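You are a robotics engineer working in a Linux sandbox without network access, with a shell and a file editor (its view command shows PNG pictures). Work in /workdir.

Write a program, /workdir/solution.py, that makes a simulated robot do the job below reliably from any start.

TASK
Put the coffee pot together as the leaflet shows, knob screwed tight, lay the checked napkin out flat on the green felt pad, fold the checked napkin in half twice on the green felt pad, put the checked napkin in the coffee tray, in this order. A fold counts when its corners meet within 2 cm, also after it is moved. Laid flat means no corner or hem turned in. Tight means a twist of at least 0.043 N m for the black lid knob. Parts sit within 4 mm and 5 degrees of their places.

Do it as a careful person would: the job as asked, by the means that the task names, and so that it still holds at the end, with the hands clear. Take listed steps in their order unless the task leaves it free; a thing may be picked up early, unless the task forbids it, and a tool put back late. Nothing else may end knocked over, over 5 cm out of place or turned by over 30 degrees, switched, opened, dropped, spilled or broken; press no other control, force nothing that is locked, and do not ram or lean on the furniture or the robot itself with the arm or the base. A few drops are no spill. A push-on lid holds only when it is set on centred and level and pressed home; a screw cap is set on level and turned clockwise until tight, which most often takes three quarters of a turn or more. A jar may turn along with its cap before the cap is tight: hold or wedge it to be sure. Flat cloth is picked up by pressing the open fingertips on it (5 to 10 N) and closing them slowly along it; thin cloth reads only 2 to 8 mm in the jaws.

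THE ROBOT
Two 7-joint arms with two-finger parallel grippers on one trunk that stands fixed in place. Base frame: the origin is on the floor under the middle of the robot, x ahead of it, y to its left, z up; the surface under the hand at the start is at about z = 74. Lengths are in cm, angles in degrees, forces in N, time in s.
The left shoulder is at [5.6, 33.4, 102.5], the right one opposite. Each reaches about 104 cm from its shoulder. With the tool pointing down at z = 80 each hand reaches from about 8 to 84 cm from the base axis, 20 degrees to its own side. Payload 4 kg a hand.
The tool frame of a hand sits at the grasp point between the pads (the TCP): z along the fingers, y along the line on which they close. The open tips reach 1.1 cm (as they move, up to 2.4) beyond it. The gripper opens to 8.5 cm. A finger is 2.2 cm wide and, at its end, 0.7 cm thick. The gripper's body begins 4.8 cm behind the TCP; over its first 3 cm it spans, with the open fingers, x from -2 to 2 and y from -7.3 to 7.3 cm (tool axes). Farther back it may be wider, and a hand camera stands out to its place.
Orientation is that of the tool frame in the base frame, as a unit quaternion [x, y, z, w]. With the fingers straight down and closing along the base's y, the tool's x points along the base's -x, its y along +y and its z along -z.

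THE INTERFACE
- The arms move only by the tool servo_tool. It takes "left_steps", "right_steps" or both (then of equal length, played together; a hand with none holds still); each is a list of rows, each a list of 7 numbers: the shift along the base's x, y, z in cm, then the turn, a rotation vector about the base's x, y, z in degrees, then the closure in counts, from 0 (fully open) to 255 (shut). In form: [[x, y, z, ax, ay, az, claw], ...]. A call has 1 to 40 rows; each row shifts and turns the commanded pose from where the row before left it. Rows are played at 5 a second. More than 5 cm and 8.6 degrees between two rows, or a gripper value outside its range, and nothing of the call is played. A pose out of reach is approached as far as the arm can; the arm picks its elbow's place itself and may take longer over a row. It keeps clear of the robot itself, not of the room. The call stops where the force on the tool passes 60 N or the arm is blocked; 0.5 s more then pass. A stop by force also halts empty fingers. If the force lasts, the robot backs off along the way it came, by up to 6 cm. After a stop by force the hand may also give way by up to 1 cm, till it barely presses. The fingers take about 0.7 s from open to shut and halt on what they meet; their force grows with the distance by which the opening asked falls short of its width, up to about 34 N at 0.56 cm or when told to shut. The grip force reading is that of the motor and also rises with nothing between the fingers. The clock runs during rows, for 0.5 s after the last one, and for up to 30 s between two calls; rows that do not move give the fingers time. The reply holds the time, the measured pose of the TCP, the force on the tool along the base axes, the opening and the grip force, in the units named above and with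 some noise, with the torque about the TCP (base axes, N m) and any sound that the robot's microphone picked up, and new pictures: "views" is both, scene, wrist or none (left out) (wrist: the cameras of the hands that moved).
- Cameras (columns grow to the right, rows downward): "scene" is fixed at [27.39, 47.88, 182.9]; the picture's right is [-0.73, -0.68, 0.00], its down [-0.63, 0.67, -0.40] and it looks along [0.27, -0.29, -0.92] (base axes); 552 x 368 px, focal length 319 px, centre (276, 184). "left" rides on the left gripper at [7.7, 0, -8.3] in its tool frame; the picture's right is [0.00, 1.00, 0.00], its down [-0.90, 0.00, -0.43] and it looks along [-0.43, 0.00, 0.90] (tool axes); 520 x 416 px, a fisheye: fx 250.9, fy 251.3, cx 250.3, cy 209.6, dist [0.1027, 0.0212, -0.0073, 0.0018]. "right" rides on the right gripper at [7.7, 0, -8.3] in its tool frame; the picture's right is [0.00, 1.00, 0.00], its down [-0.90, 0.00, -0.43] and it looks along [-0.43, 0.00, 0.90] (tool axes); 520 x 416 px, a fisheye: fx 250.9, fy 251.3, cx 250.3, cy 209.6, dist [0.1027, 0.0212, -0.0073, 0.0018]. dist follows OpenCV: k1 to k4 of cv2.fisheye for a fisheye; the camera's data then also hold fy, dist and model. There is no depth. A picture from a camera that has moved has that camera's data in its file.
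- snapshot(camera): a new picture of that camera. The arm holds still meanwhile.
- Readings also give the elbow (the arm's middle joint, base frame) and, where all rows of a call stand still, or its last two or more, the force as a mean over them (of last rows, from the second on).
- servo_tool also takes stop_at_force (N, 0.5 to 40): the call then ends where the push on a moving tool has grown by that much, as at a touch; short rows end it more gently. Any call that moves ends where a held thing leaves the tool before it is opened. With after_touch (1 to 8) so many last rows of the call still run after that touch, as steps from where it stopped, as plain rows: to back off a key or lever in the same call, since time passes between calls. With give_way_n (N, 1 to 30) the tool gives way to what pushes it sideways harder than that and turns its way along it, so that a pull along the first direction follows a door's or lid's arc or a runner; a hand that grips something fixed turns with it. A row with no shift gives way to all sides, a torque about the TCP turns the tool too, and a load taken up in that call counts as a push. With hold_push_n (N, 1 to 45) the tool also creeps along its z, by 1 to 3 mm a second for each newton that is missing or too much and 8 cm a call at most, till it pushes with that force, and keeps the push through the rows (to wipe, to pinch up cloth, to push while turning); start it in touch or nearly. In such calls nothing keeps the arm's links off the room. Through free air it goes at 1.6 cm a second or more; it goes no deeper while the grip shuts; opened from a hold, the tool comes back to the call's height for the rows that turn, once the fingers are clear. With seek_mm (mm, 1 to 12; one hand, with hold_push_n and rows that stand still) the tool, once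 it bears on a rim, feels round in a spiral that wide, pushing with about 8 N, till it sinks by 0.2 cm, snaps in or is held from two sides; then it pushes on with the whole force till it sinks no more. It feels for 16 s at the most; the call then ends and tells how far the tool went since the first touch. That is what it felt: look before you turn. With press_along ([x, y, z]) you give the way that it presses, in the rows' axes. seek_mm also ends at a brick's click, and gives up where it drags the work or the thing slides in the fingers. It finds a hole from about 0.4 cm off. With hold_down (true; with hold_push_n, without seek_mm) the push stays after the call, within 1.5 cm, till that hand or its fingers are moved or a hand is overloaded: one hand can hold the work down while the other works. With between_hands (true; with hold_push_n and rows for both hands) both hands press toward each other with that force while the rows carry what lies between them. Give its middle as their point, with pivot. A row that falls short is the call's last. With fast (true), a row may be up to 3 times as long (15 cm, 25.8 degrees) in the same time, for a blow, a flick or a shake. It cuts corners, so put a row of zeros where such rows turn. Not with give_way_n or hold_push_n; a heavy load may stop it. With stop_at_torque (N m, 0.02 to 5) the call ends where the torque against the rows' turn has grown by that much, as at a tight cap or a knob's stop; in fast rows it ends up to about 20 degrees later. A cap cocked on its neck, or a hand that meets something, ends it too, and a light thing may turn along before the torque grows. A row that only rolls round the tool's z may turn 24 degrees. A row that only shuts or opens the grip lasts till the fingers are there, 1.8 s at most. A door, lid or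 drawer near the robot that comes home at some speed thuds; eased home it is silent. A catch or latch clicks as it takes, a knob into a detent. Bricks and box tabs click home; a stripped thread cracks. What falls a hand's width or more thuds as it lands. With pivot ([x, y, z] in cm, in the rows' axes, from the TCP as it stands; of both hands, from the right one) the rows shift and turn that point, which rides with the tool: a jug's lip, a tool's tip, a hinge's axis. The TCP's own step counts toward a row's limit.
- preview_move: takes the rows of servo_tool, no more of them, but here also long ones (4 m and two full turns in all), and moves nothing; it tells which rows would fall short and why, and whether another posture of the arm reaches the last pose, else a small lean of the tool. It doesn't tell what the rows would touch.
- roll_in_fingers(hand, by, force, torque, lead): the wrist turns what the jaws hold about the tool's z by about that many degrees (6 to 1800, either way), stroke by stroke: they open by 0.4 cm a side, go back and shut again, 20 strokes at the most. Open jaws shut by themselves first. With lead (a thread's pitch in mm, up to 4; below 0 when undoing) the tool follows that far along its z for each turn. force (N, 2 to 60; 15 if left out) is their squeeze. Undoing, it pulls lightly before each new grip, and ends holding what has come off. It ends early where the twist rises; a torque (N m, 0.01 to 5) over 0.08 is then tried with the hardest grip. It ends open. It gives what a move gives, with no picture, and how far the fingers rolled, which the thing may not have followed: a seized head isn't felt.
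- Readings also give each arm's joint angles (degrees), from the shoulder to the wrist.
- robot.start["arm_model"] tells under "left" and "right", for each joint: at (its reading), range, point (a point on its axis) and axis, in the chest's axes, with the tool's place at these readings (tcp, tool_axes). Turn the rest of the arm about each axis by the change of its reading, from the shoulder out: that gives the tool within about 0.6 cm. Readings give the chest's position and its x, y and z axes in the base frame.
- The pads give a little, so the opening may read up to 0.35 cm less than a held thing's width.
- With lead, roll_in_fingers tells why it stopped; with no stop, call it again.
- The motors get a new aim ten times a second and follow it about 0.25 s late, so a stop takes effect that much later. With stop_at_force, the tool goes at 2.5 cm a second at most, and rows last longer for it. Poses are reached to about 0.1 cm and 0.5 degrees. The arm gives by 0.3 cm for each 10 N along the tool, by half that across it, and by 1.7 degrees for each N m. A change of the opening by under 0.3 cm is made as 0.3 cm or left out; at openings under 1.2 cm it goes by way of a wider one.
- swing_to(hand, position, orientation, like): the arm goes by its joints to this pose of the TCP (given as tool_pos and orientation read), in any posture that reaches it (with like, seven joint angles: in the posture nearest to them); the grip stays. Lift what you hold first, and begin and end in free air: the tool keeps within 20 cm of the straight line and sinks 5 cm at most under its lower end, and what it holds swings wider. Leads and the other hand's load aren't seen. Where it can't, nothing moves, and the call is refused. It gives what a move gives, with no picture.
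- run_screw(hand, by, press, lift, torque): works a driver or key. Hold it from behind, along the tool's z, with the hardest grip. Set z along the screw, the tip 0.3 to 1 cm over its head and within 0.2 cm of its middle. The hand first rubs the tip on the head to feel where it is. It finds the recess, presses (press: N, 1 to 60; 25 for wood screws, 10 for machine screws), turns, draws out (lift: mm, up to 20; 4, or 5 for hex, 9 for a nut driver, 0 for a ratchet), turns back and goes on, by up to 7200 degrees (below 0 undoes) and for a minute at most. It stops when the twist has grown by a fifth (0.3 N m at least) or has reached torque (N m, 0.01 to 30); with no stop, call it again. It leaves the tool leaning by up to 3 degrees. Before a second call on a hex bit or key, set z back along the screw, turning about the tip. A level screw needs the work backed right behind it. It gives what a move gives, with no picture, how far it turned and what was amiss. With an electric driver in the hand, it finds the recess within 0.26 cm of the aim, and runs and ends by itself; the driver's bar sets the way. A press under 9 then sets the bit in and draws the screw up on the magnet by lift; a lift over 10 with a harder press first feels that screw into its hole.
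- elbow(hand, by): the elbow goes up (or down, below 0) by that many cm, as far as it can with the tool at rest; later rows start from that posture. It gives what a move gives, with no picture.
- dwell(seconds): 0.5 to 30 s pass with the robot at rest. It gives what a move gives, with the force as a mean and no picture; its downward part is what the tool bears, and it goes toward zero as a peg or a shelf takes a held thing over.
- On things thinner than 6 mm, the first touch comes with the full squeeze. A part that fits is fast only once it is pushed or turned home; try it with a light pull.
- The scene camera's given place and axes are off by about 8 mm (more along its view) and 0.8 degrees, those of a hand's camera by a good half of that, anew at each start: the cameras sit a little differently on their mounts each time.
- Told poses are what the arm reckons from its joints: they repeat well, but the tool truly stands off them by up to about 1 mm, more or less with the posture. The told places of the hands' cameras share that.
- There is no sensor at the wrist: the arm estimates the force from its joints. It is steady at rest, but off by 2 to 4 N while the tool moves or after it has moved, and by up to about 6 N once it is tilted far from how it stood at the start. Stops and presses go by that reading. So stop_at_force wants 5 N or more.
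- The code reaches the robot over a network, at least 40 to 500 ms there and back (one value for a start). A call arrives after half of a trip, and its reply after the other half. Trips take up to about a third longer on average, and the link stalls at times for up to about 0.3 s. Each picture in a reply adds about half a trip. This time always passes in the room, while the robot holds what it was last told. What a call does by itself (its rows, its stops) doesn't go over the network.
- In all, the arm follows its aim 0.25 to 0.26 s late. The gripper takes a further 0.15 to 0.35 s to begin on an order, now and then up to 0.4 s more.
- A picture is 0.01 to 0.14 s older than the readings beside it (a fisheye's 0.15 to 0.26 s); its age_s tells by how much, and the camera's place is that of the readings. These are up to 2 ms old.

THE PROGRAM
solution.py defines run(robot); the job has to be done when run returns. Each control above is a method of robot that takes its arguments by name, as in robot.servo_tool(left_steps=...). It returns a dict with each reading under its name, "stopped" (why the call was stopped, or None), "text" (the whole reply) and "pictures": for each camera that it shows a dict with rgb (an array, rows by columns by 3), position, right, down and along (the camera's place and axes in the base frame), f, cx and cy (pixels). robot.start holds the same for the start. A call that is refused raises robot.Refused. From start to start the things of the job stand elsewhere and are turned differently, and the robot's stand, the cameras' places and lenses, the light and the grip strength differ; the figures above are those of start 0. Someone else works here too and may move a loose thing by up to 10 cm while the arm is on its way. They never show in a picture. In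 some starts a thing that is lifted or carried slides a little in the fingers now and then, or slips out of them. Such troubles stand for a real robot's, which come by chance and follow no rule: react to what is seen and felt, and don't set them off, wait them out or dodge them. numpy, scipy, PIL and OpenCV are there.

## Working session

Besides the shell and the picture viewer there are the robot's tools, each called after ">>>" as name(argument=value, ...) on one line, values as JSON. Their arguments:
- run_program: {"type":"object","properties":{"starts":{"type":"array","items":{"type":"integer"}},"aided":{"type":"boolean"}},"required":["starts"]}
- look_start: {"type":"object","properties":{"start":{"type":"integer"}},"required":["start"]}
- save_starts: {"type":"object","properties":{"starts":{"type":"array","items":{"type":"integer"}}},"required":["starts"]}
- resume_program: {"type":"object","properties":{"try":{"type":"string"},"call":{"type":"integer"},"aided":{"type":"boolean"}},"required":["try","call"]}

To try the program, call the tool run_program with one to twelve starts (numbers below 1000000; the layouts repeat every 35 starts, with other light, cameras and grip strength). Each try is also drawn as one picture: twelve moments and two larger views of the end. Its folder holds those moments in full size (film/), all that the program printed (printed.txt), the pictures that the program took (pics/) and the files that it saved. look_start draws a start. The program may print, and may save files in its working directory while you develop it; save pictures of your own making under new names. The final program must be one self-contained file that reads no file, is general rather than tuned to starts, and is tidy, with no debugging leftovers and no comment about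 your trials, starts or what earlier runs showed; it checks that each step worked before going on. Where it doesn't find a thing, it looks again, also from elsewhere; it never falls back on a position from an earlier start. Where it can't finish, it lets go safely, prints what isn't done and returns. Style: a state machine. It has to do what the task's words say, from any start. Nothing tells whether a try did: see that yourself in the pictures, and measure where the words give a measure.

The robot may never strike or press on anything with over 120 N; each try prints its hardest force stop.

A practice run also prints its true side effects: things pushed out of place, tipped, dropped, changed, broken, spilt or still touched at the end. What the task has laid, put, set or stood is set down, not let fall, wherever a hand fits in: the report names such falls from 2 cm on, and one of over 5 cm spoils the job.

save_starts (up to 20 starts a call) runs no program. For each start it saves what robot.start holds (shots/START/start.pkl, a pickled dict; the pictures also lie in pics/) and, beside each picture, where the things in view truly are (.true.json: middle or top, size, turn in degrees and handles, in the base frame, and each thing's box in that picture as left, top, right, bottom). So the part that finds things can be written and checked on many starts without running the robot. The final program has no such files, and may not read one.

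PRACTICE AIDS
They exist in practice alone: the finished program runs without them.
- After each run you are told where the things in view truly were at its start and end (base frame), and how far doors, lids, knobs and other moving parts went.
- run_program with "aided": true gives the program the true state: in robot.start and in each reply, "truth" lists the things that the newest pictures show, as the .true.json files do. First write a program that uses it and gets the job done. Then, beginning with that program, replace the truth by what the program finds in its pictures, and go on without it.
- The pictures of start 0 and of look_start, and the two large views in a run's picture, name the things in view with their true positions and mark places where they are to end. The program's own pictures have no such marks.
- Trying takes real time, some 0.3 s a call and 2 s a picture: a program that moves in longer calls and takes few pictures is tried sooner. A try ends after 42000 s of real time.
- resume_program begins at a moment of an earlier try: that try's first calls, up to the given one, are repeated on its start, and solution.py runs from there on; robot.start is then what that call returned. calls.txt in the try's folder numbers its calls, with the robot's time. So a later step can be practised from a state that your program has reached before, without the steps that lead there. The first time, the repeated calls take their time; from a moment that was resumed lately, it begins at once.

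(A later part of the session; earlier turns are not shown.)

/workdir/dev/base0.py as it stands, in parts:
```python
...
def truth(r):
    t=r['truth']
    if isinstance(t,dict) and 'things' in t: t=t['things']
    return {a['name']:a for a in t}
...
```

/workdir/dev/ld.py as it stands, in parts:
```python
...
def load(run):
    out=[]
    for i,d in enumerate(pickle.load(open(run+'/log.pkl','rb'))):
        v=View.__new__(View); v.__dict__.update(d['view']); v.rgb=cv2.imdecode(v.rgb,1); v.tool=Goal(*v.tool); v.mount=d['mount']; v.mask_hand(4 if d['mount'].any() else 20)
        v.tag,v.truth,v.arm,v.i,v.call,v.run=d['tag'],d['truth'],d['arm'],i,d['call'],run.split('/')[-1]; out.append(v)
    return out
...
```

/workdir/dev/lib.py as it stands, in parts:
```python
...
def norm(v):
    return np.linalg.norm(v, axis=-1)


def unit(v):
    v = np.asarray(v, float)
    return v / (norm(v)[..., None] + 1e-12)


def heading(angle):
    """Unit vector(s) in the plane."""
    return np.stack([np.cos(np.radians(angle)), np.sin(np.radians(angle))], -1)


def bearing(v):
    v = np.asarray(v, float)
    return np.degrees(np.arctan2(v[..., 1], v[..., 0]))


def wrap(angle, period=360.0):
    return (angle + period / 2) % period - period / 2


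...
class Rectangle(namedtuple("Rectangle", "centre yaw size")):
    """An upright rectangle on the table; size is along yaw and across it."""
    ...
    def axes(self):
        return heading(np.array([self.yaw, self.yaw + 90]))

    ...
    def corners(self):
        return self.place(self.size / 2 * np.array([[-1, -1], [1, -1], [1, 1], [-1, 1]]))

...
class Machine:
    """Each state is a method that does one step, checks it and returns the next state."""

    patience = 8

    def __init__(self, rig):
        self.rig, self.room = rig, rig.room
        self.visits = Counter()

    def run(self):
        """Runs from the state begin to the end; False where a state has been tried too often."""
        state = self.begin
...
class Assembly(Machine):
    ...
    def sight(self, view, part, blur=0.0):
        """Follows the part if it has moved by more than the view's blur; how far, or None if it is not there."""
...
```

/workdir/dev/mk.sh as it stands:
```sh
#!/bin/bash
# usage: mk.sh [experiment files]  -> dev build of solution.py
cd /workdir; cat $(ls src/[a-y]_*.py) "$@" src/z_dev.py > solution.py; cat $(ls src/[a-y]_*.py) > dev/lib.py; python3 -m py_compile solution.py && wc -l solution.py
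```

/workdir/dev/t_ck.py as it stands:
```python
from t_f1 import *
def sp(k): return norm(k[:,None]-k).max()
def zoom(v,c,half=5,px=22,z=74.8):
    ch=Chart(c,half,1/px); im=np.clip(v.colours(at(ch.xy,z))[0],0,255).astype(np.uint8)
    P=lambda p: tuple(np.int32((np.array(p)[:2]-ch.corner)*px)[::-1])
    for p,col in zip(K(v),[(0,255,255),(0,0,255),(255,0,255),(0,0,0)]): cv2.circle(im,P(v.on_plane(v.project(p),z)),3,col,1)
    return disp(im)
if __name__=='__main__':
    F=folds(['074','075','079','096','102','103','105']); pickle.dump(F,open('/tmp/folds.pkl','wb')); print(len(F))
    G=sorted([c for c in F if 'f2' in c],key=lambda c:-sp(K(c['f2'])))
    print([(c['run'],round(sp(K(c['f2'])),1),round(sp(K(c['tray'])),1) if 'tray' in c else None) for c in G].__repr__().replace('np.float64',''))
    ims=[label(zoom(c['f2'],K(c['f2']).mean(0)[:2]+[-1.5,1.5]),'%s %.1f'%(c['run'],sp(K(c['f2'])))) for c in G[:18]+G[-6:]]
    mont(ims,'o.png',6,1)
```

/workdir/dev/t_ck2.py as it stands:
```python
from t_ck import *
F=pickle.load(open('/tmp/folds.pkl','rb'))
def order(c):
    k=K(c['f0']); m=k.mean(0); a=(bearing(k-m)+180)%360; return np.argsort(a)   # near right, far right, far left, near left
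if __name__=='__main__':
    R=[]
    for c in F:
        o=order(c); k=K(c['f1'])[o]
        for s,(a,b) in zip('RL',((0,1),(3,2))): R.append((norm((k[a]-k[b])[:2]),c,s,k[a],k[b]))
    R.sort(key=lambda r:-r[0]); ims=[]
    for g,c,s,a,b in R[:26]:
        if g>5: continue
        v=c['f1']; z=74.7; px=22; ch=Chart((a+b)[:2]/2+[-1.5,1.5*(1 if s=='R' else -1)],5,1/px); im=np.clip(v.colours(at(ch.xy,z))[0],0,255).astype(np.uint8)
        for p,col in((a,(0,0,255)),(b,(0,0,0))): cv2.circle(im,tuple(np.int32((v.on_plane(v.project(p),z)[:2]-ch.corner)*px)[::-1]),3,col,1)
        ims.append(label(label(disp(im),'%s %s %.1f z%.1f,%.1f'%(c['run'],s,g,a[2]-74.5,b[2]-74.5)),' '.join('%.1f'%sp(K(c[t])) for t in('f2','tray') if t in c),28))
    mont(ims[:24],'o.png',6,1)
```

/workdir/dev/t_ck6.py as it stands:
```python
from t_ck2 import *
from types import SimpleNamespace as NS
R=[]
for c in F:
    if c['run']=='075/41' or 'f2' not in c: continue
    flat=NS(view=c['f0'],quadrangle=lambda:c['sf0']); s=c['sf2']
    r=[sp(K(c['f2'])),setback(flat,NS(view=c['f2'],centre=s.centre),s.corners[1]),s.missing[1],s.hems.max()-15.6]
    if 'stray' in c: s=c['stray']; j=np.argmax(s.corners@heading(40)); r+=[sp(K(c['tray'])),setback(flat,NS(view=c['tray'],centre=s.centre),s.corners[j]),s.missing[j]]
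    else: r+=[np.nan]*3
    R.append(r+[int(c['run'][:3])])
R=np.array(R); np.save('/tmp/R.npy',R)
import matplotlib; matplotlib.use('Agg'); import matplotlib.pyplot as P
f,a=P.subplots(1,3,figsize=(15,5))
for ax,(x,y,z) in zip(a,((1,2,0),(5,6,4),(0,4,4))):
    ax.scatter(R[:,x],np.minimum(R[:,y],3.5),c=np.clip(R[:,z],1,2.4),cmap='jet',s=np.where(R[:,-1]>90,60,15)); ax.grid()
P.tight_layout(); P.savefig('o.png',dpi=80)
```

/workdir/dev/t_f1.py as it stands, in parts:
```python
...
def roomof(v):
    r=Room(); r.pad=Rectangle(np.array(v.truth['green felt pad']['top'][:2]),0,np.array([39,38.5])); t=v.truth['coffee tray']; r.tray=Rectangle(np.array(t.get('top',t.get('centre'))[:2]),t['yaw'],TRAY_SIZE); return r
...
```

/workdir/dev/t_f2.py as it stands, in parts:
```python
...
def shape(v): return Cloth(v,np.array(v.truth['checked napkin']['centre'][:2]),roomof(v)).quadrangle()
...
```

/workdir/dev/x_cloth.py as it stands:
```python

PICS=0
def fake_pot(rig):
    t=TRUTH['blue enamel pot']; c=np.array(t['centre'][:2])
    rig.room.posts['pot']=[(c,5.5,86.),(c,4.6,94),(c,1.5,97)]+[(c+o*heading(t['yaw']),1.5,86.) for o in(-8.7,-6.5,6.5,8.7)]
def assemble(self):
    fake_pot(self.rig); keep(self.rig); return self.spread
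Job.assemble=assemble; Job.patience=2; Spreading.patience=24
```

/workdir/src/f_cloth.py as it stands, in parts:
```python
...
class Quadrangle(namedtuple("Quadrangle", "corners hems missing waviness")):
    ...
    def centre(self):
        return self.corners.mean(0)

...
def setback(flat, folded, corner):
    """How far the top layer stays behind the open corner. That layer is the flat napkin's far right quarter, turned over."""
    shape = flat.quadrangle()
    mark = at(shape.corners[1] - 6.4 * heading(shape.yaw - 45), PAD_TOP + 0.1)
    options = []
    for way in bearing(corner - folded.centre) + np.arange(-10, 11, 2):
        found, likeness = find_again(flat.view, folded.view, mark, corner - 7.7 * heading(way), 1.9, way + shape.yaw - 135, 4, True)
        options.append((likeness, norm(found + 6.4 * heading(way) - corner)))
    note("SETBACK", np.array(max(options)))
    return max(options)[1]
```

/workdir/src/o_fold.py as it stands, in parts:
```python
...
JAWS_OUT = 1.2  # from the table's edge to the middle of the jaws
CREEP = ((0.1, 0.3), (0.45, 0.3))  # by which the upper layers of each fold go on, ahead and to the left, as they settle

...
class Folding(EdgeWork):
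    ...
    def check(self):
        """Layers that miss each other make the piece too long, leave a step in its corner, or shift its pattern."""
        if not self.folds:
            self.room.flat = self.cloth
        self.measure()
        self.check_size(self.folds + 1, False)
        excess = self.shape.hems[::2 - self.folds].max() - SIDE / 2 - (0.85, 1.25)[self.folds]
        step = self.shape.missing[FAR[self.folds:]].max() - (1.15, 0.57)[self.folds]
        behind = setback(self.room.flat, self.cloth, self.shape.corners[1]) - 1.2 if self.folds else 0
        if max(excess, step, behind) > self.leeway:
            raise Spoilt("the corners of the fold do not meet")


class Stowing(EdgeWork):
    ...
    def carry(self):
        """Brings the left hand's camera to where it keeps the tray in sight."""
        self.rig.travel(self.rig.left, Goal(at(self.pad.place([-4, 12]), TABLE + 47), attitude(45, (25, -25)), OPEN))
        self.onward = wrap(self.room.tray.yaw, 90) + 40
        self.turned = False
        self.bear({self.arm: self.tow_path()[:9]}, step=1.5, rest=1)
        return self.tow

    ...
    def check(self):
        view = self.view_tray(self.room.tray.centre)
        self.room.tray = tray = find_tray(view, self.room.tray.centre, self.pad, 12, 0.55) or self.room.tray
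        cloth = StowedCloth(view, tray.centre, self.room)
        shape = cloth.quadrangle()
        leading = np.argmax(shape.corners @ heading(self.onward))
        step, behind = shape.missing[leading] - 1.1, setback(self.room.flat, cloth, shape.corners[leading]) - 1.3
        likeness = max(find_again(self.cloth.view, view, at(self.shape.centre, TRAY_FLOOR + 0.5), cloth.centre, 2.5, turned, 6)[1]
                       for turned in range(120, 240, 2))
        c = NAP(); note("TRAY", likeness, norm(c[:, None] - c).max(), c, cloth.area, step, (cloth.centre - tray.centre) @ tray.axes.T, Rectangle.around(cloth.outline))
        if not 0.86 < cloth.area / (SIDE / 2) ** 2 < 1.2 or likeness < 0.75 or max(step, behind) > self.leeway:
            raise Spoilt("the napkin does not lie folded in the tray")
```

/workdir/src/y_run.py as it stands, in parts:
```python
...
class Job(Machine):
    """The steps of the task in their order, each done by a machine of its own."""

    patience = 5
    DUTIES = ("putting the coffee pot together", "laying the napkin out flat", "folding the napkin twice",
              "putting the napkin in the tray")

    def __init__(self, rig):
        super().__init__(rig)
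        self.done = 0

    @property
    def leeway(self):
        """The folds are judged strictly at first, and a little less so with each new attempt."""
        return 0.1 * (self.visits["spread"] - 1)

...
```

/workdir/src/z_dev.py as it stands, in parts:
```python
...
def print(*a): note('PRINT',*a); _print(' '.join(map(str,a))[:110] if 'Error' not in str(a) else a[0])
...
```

View /workdir/dev/o.png

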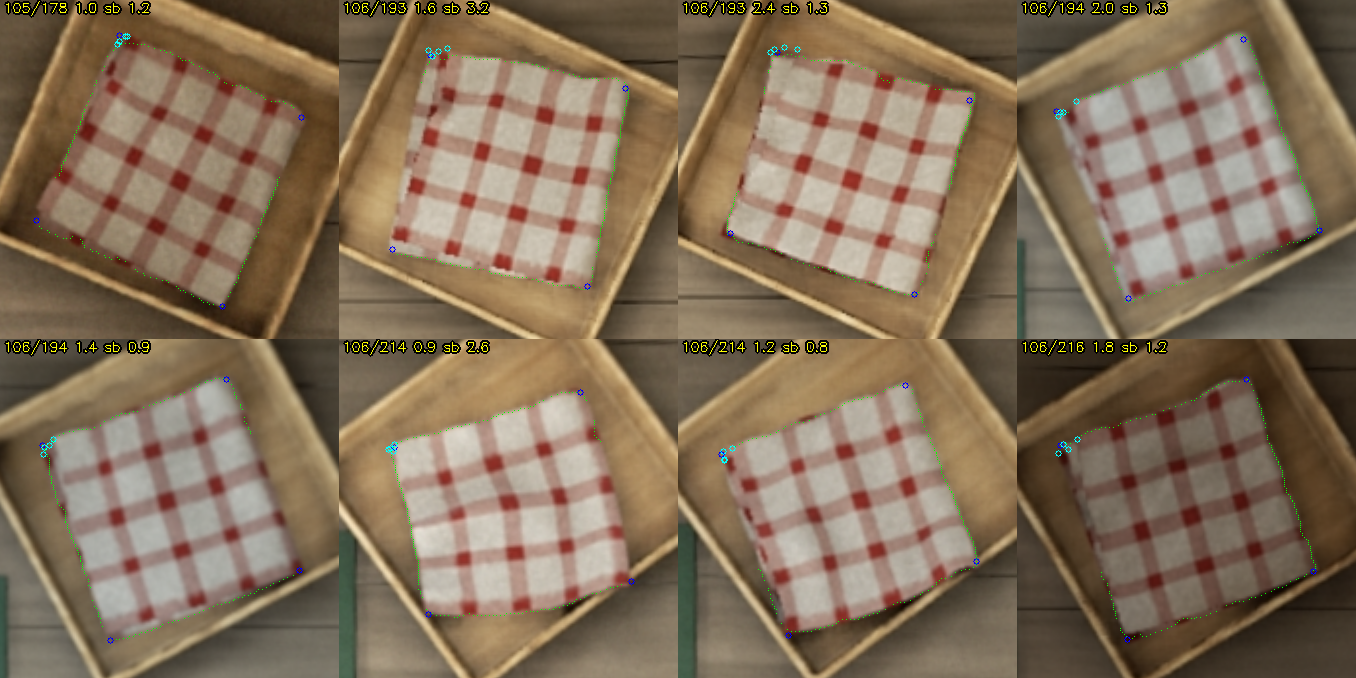

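```bash
cd /workdir/dev; cat > t_ck9.py <<'E'
from t_ck2 import *
R=[]
for c in F:
    if 'tray' in c and c['run']>'09':
        v=c['tray']; t=v.truth['checked napkin']; r=roomof(v); T=Rectangle(r.tray.centre,wrap(r.tray.yaw,90),None); k=np.array(t['corners'])
        loc=(k[:,:2]-T.centre)@T.axes.T
        R.append((T.yaw,c['run'],r.tray.centre-r.pad.centre,(np.array(t['centre'][:2])-T.centre)@T.axes.T,loc.min(0),loc.max(0),k[:,2].max(),t['top_z'],round(wrap(c['stray'].yaw-T.yaw,90))))
for r in sorted(R,key=lambda r:r[0]): print(*r)
E
python3 t_ck9.py
```

```text
-28.0 106/218 [ 29.5 -23.9] [-0.71  1.55] [-9.8  -7.43] [8.12 9.71] 76.1 76.1 10
-25.0 103/158 [ 25. -35.] [1.31 0.5 ] [-8.05 -8.94] [9.77 9.07] 75.0 76.1 11
-25.0 106/193 [ 25. -35.] [0.98 0.02] [-8.93 -9.66] [9.86 9.14] 75.1 76.3 14
-25.0 106/193 [ 25. -35.] [0.32 0.26] [-8.54 -8.86] [9.14 9.14] 75.4 76.4 9
-23.0 096/3 [ 19.7 -37.3] [-0.21  1.  ] [-8.55 -7.08] [7.13 8.84] 74.8 76.0 -1
-23.0 105/178 [ 19.7 -37.3] [-0.22  0.78] [-8.64 -7.03] [7.66 8.55] 75.5 75.9 -1
-23.0 106/213 [ 19.7 -37.3] [-0.46  0.57] [-9.14 -7.53] [7.04 7.99] 75.7 75.9 1
-22.0 103/175 [ 26.9 -30.7] [1.02 0.41] [-7.99 -8.84] [9.6  8.84] 74.6 76.3 11
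-22.0 105/175 [ 26.9 -30.7] [-2.64 -0.42] [-14.22  -7.25] [6.36 8.82] 76.9 80.9 5
-22.0 105/175 [ 26.9 -30.7] [0.24 0.21] [-8.75 -8.99] [8.77 8.75] 74.6 75.9 10
-22.0 106/210 [ 26.9 -30.7] [0.72 0.08] [-9.16 -9.62] [9.57 8.97] 75.4 75.8 14
-9.0 102/154 [ 20.9 -35. ] [0.07 0.82] [-8.49 -7.23] [8.05 8.42] 75.9 75.9 -3
-9.0 102/155 [ 31.  -24.9] [1.27 0.3 ] [-7.71 -8.95] [9.86 8.67] 75.5 76.2 10
-9.0 105/189 [ 20.9 -35. ] [0.45 0.37] [-8.21 -8.14] [8.53 8.75] 74.8 76.1 5
-9.0 105/190 [ 31.  -24.9] [ 0.94 -0.16] [-8.34 -9.59] [9.55 8.58] 75.4 75.8 12
-5.0 102/156 [ 26.9 -33.7] [ 1.12 -0.2 ] [-7.78 -9.05] [9.73 8.09] 75.5 76.7 7
-5.0 105/191 [ 26.9 -33.7] [ 1.06 -0.61] [ -8.67 -10.19] [9.81 8.03] 75.1 76.0 13
-3.0 102/152 [ 27.5 -31.3] [ 1.12 -0.34] [-8.3  -9.32] [9.78 8.17] 74.7 76.2 9
-3.0 102/153 [ 16.3 -36.5] [-0.46  1.18] [-9.62 -7.81] [7.91 9.71] 75.6 75.8 -8
-3.0 105/187 [ 27.5 -31.3] [ 1.31 -0.23] [-7.24 -9.19] [9.87 8.42] 76.0 76.4 8
-3.0 105/188 [ 16.3 -36.5] [0.26 0.71] [-8.04 -7.13] [7.59 8.6 ] 75.8 76.4 0
-2.0 096/9 [ 18.8 -32.4] [-0.61  0.38] [-9.48 -8.2 ] [7.55 8.52] 76.2 76.2 -6
-2.0 102/149 [ 18.8 -32.4] [-0.42  0.59] [-9.17 -8.09] [7.14 8.52] 75.1 75.8 -4
-2.0 105/184 [ 18.8 -32.4] [-0.42  0.59] [-9.16 -7.37] [7.23 8.82] 74.8 76.1 -3
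-1.0 103/184 [ 19.6 -33.8] [0.18 0.9 ] [-8.69 -7.58] [7.67 9.18] 75.6 76.6 -4
2.0 096/71 [ 26.2 -31. ] [ 1.37 -0.85] [ -8.03 -10.22] [9.85 7.55] 75.0 75.8 10
3.0 096/77 [ 17.4 -33.4] [-0.17  0.61] [-8.97 -7.58] [7.69 8.91] 75.0 76.1 -4
3.0 102/147 [ 17.5 -33.6] [-0.59  0.13] [-9.49 -8.63] [7.27 8.42] 75.3 76.2 -5
3.0 106/217 [ 17.4 -33.4] [-0.69  0.24] [-9.3  -7.95] [6.99 8.36] 75.1 75.9 -3
4.0 103/176 [ 25.2 -30.9] [ 0.1  -0.01] [-8.67 -9.15] [8.65 8.36] 74.6 75.9 10
4.0 105/176 [ 25.2 -30.9] [ 0.59 -0.14] [-8.8  -9.49] [9.31 8.37] 74.7 76.2 11
4.0 106/211 [ 25.2 -30.9] [ 1.25 -0.69] [-7.82 -9.61] [9.69 7.68] 75.1 75.8 7
6.0 102/157 [ 16.8 -37.1] [-0.3   0.94] [-9.75 -7.67] [7.91 9.69] 75.0 76.0 -9
6.0 106/192 [ 16.8 -37.1] [-1.07  1.32] [-10.27  -8.18] [ 7.68 10.61] 77.5 77.5 -14
18.0 102/150 [ 19.4 -34.3] [-0.03 -0.1 ] [-9.02 -8.96] [8.17 8.1 ] 75.2 75.5 -6
22.0 103/180 [ 26.7 -33.9] [ 0.13 -0.48] [-8.22 -8.4 ] [8.1  7.32] 75.3 75.9 -2
22.0 105/180 [ 26.7 -33.9] [0.45 0.04] [-8.05 -8.07] [8.03 7.99] 75.5 76.4 -2
22.0 106/215 [ 26.7 -33.9] [0.41 0.48] [-8.23 -7.7 ] [8.36 8.68] 74.9 76.3 -3
25.0 096/72 [ 19.4 -34.5] [-0.68  0.43] [-10.21  -9.47] [ 8.21 10.03] 77.5 77.5 -16
25.0 102/142 [ 19.4 -34.5] [-0.29  0.8 ] [-9.83 -8.12] [8.38 9.94] 75.6 76.2 -11
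25.0 103/177 [ 19.4 -34.5] [0. 0.] [-9.3  -8.86] [8.61 8.81] 75.1 75.7 -10
25.0 106/212 [ 19.4 -34.5] [-0.31  0.04] [-9.48 -9.06] [7.96 8.67] 74.9 75.8 -7
28.0 103/159 [ 25.3 -32. ] [-0.03  0.58] [-9.41 -8.2 ] [8.13 9.39] 75.0 76.1 -9
28.0 106/194 [ 25.3 -32. ] [-0.26  0.36] [-9.51 -7.99] [7.87 9.17] 74.6 76.1 -7
28.0 106/194 [ 25.3 -32. ] [-0.34  0.63] [-9.64 -8.33] [8.09 9.23] 75.0 76.0 -8
31.0 096/76 [ 24. -33.] [-0.38  0.93] [-9.9  -8.68] [ 8.82 10.17] 76.8 76.8 -16
31.0 103/181 [ 24. -33.] [-0.26  0.74] [-9.88 -8.61] [ 8.72 10.14] 76.4 76.4 -14
31.0 106/216 [ 24. -33.] [-0.38  0.93] [-9.92 -7.79] [ 8.22 10.05] 75.1 76.1 -12
33.0 102/151 [ 30.7 -29.6] [-0.1   1.14] [-8.97 -6.91] [7.89 9.45] 74.8 76.2 -4
36.0 106/214 [ 22.2 -31.4] [-0.76  1.17] [-10.73  -8.78] [ 8.11 10.59] 77.9 77.9 -23
36.0 106/214 [ 22.2 -31.4] [-1.1   1.54] [-10.57  -7.74] [ 8.   10.55] 77.5 78.1 -15
```

```bash
cd /workdir/dev; cat > t_tw4.py <<'E'
from t_ck2 import *
def tips(d,onward,wide=None):
    start=np.array([-22-2.2+7.8,-5]); end=d+(np.interp(onward,[15,60],[.3,2.]) if wide is None else wide)*heading(-45)
    controls=np.array([start,start+10*heading(-50),end-22*heading(onward),end]); sh=np.linspace(0,1,200)[:,None]
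    curve=np.array([1,3,3,1])*sh**np.arange(4)*(1-sh)**np.arange(3,-1,-1)@controls
    m,w=np.r_[[start]*3,curve[19::15]],np.r_[-110,-85,-60,bearing(np.diff(curve,axis=0))[18::15]]
    t=m+np.interp(np.arange(len(m)),[10,15],[9,5.5])[:,None]*heading(w); return np.r_[t,[t[-1]+1.5*heading(onward)]]
def trail(t,l):
    a=t[0]-l*heading(-120)
    for p,q in itertools.pairwise(t):
        for x in np.linspace(p,q,10): a=x-l*unit(x-a)
    return bearing(t[-1]-a)
D=[]
for c in F:
    if 'tray' in c and c['run']>'09' and sp(K(c['tray']))<4:
        v=c['tray']; r=roomof(v); y=wrap(r.tray.yaw,90); D.append((r.tray.centre-r.pad.centre,y,wrap(c['stray'].yaw-y,90),np.array(v.truth['checked napkin']['centre'][:2])-r.tray.centre,r.tray.centre))
for l in(6,8,10,12,14,17,20):
    e=np.array([rel-(trail(tips(d,y+40),l)-45-y) for d,y,rel,_,_ in D]); print(l,e.mean(),e.std())
X=np.array([[1,d[0]-22,d[1]+32,y,max(y-10,0),c[0]-82] for d,y,_,_,c in D]); Y=np.array([[r,*o] for _,_,r,o,_ in D])
b=np.linalg.lstsq(X,Y)[0]; print(b.T,(Y-X@b).std(0))
e=np.array([rel-(trail(tips(d,y+40),8)-45-y) for d,y,rel,_,_ in D]); b=np.linalg.lstsq(X,e)[0]; print(b,(e-X@b).std())
for y in range(-60,45,10): print(y,[round(trail(tips(np.array([dx,-33]),y+40),8)-45-y) for dx in(16,22,30)])
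E
python3 t_tw4.py
```

```text
6 3.0684895237738514 10.12945117422014
8 10.388495391821902 8.165800206595334
10 18.013454876823786 6.34192750288126
12 25.43553808355762 5.133133696913686
14 32.496404908832794 4.791079077252107
17 42.3616680148426 5.528385316752161
20 51.399001016212544 6.775853130374024
[[ 1.98  1.17 -0.26 -0.1  -0.67  0.33]
 [ 0.33  0.08 -0.08  0.   -0.07  0.07]
 [ 0.15 -0.04  0.05 -0.02  0.05 -0.05]] [3.   0.35 0.42]
[12.74  1.2  -0.42 -0.01 -0.66  0.33] 2.981194370980348
-60 [-6, -6, -6]
-50 [-7, -7, -7]
-40 [-8, -8, -7]
-30 [-8, -8, -8]
-20 [-9, -9, -9]
-10 [-10, -10, -10]
0 [-11, -11, -11]
10 [-12, -12, -12]
20 [-12, -13, -13]
30 [-13, -14, -14]
40 [-14, -15, -15]
```

```bash
cd /workdir/dev; cat > t_mc.py <<'E'
from t_ck2 import *
from scipy.optimize import minimize
A=[];S=[]
for c in F:
    if 'f2' not in c or c['run']<'09': continue
    o=order(c); a=K(c['f2'])[o][[2,3,0,1]]; a=a-a[0]
    if sp(a)>4: continue
    if 'tray' in c and sp(K(c['tray']))<4:
        b=K(c['tray'])[o][[2,3,0,1]]; s=c['stray']; j=np.argmax(s.corners@heading(40)); rot=bearing(s.corners[j]-s.centre)+45
        b[:,:2]=b[:,:2]@heading(np.array([rot,rot+90])).T; S.append(((b-b[0])-a)*[1,1,0])
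    a[2:,:2]+={'105':(.7,.35),'106':(.45,.3)}.get(c['run'][:3],(.35,0)); A.append(a)
A=np.array(A);S=np.array(S); print(len(A),len(S),A.mean(0),A.std(0))
def spr(a): return norm(a[...,:,None,:]-a[...,None,:,:]).max((-1,-2))
def ev(p):
    s,t,cx,cy=p; a=A.copy(); a[:,1,0]+=s; a[:,2,0]+=s/2*0; a[:,3,0]+=s; a[:,1:3,1]-=t; a[:,2:,:2]-=(cx,cy)
    return np.maximum(spr(a)[:,None],spr(a[:,None]+S))
f=lambda p:np.mean(1/(1+np.exp(-(ev(p)-1.9)/.2)))
r=minimize(f,[0,0,.4,.2]); print(r.x,r.fun,f([0,0,.45,.3]),(ev(r.x)>2).mean(),(ev([0,0,.45,.3])>2).mean())
E
python3 t_mc.py
```

```text
70 50 [[ 0.    0.    0.  ]
 [ 0.22 -0.28  0.15]
 [ 0.87  0.03  0.3 ]
 [ 0.58  0.16  0.54]] [[0.   0.   0.  ]
 [0.49 0.51 0.26]
 [0.57 0.79 0.29]
 [0.85 0.82 0.35]]
[0.09 0.04 0.26 0.3 ] 0.31469082551590427 0.33181132333209973 0.2037142857142857 0.2342857142857143
```

```bash
cd /workdir/dev; cat > /tmp/e.py <<'E'
import sys; sys.path.insert(0,'/workdir/dev'); from ed import *
sub('o_fold.py','((0.1, 0.3), (0.45, 0.3))','((0.1, 0.2), (0.3, 0.25))',
'''        """Brings the left hand's camera to where it keeps the tray in sight."""
''','''        """Brings the left hand's camera to where it keeps the tray in sight, and sets out for one of its diagonals.

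        The shorter the way, the more the napkin lags behind the bend.
        """
        tray = self.room.tray
''',
'''        self.onward = wrap(self.room.tray.yaw, 90) + 40
''','''        lag = np.interp(tray.centre[0] - self.pad.centre[0], [15, 27], [8, -8])
        self.onward = wrap(tray.yaw + lag + 20, 90) + 18
''')
sub('f_cloth.py','corner - 7.7 * heading(way), 1.9,','corner - 7.3 * heading(way), 1.7,',
'norm(found + 6.4 * heading(way) - corner)))','norm(np.maximum(heading(way + np.array([-45, 45])) @ (corner - found) - 4.5, 0))))')
sub('y_run.py','patience = 5','patience = 8','return 0.1 * (','return 0.06 * (')
E
python3 /tmp/e.py; ./mk.sh dev/x_cloth.py; sed -i '/matplotlib/,$d' t_ck6.py; python3 t_ck6.py; python3 - <<'E'
import numpy as np
np.set_printoptions(suppress=True,linewidth=200)
R=np.load('/tmp/R.npy'); R=R[R[:,-1]>90]
T=R[np.isfinite(R[:,4])]; T=T[np.argsort(-T[:,5])]; print(T[:26,[0,4,5,6,7]].round(1).T); print(np.sort(T[26:,4])[-4:])
T=R[np.argsort(-R[:,1])]; print(T[:26,[0,4,1,2,3]].round(1).T)
E
```

```text
2236 solution.py
[[  3.5   1.    2.3   0.8   1.3   1.4   1.7   1.4   1.3   1.1   1.9   0.8   1.6   1.2   1.3   1.    0.5   1.    1.    1.5   0.6   0.5   2.1   1.3   0.9   0.5]
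 [ 25.3   0.9   2.6   1.5   1.6   2.    2.4   1.8   1.8   1.    1.    0.9   1.9   1.4   1.6   1.3   1.1   1.5   1.2   1.    1.1   0.9   2.5   1.2   1.    0.9]
 [  3.    2.4   1.3   1.3   1.3   1.3   1.2   1.1   1.1   1.1   1.    1.    0.9   0.9   0.9   0.9   0.9   0.7   0.7   0.7   0.7   0.6   0.6   0.5   0.5   0.5]
 [  0.4   0.2   0.7   1.    0.4   0.7   0.7   0.7   0.5   1.    0.3   0.7   0.7   0.7   0.7   0.3   0.7   0.7   0.5   0.3   0.7   0.2   0.8   0.8   0.4   0.5]
 [105.  106.  105.  105.  106.  106.  106.  106.  105.  105.  106.   96.  105.  106.  102.  102.  102.  105.  103.  102.  103.  103.  102.  106.  106.  102. ]]
[1.40712473 1.44568323 1.57797338 1.91049732]
[[ 2.7  2.5  2.1  1.6  3.5  2.8  1.4  1.7  1.7  1.9  1.5  2.1  1.4  2.3  1.8  1.8  1.4  1.6  1.7  1.3  1.9  1.9  2.3  1.3  1.4  1.4]
 [ nan  nan  nan  1.9 25.3  nan  nan  nan  nan  1.1  1.   nan  nan  2.6  nan  nan  1.9  1.6  nan  1.3  nan  1.   nan  1.8  nan  nan]
 [ 2.2  1.9  1.7  1.5  1.5  1.4  1.4  1.4  1.4  1.4  1.3  1.3  1.3  1.2  1.2  1.2  1.2  1.2  1.1  1.   1.   1.   1.   1.   0.9  0.9]
 [ 1.4  1.4  0.9  0.2  0.4  0.9  0.7  0.9  1.   0.6  0.5  1.1  0.9  0.6  0.8  0.7  0.6  0.8  0.7  0.5  0.6  0.3  0.7  0.4  0.7  0.6]
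 [ 1.9  1.4  1.2  0.8  1.1  1.1  0.8  0.7  0.6  0.8  0.6  0.9  0.5  0.6  0.9  1.5  0.5  0.5  0.9  0.5  0.4  0.5  1.1  0.4  0.7  0.8]]
```

```bash
cd /workdir/dev; cat > /tmp/e.py <<'E'
import sys; sys.path.insert(0,'/workdir/dev'); from ed import *
sub('o_fold.py','shape.corners[leading]) - 1.3','shape.corners[leading]) - 1.15','self.shape.corners[1]) - 1.2','self.shape.corners[1]) - 1.25')
E
python3 /tmp/e.py; sed -i 's/Job.patience=2/Job.patience=3/' x_cloth.py; ./mk.sh dev/x_cloth.py
```

```text
2236 solution.py
```

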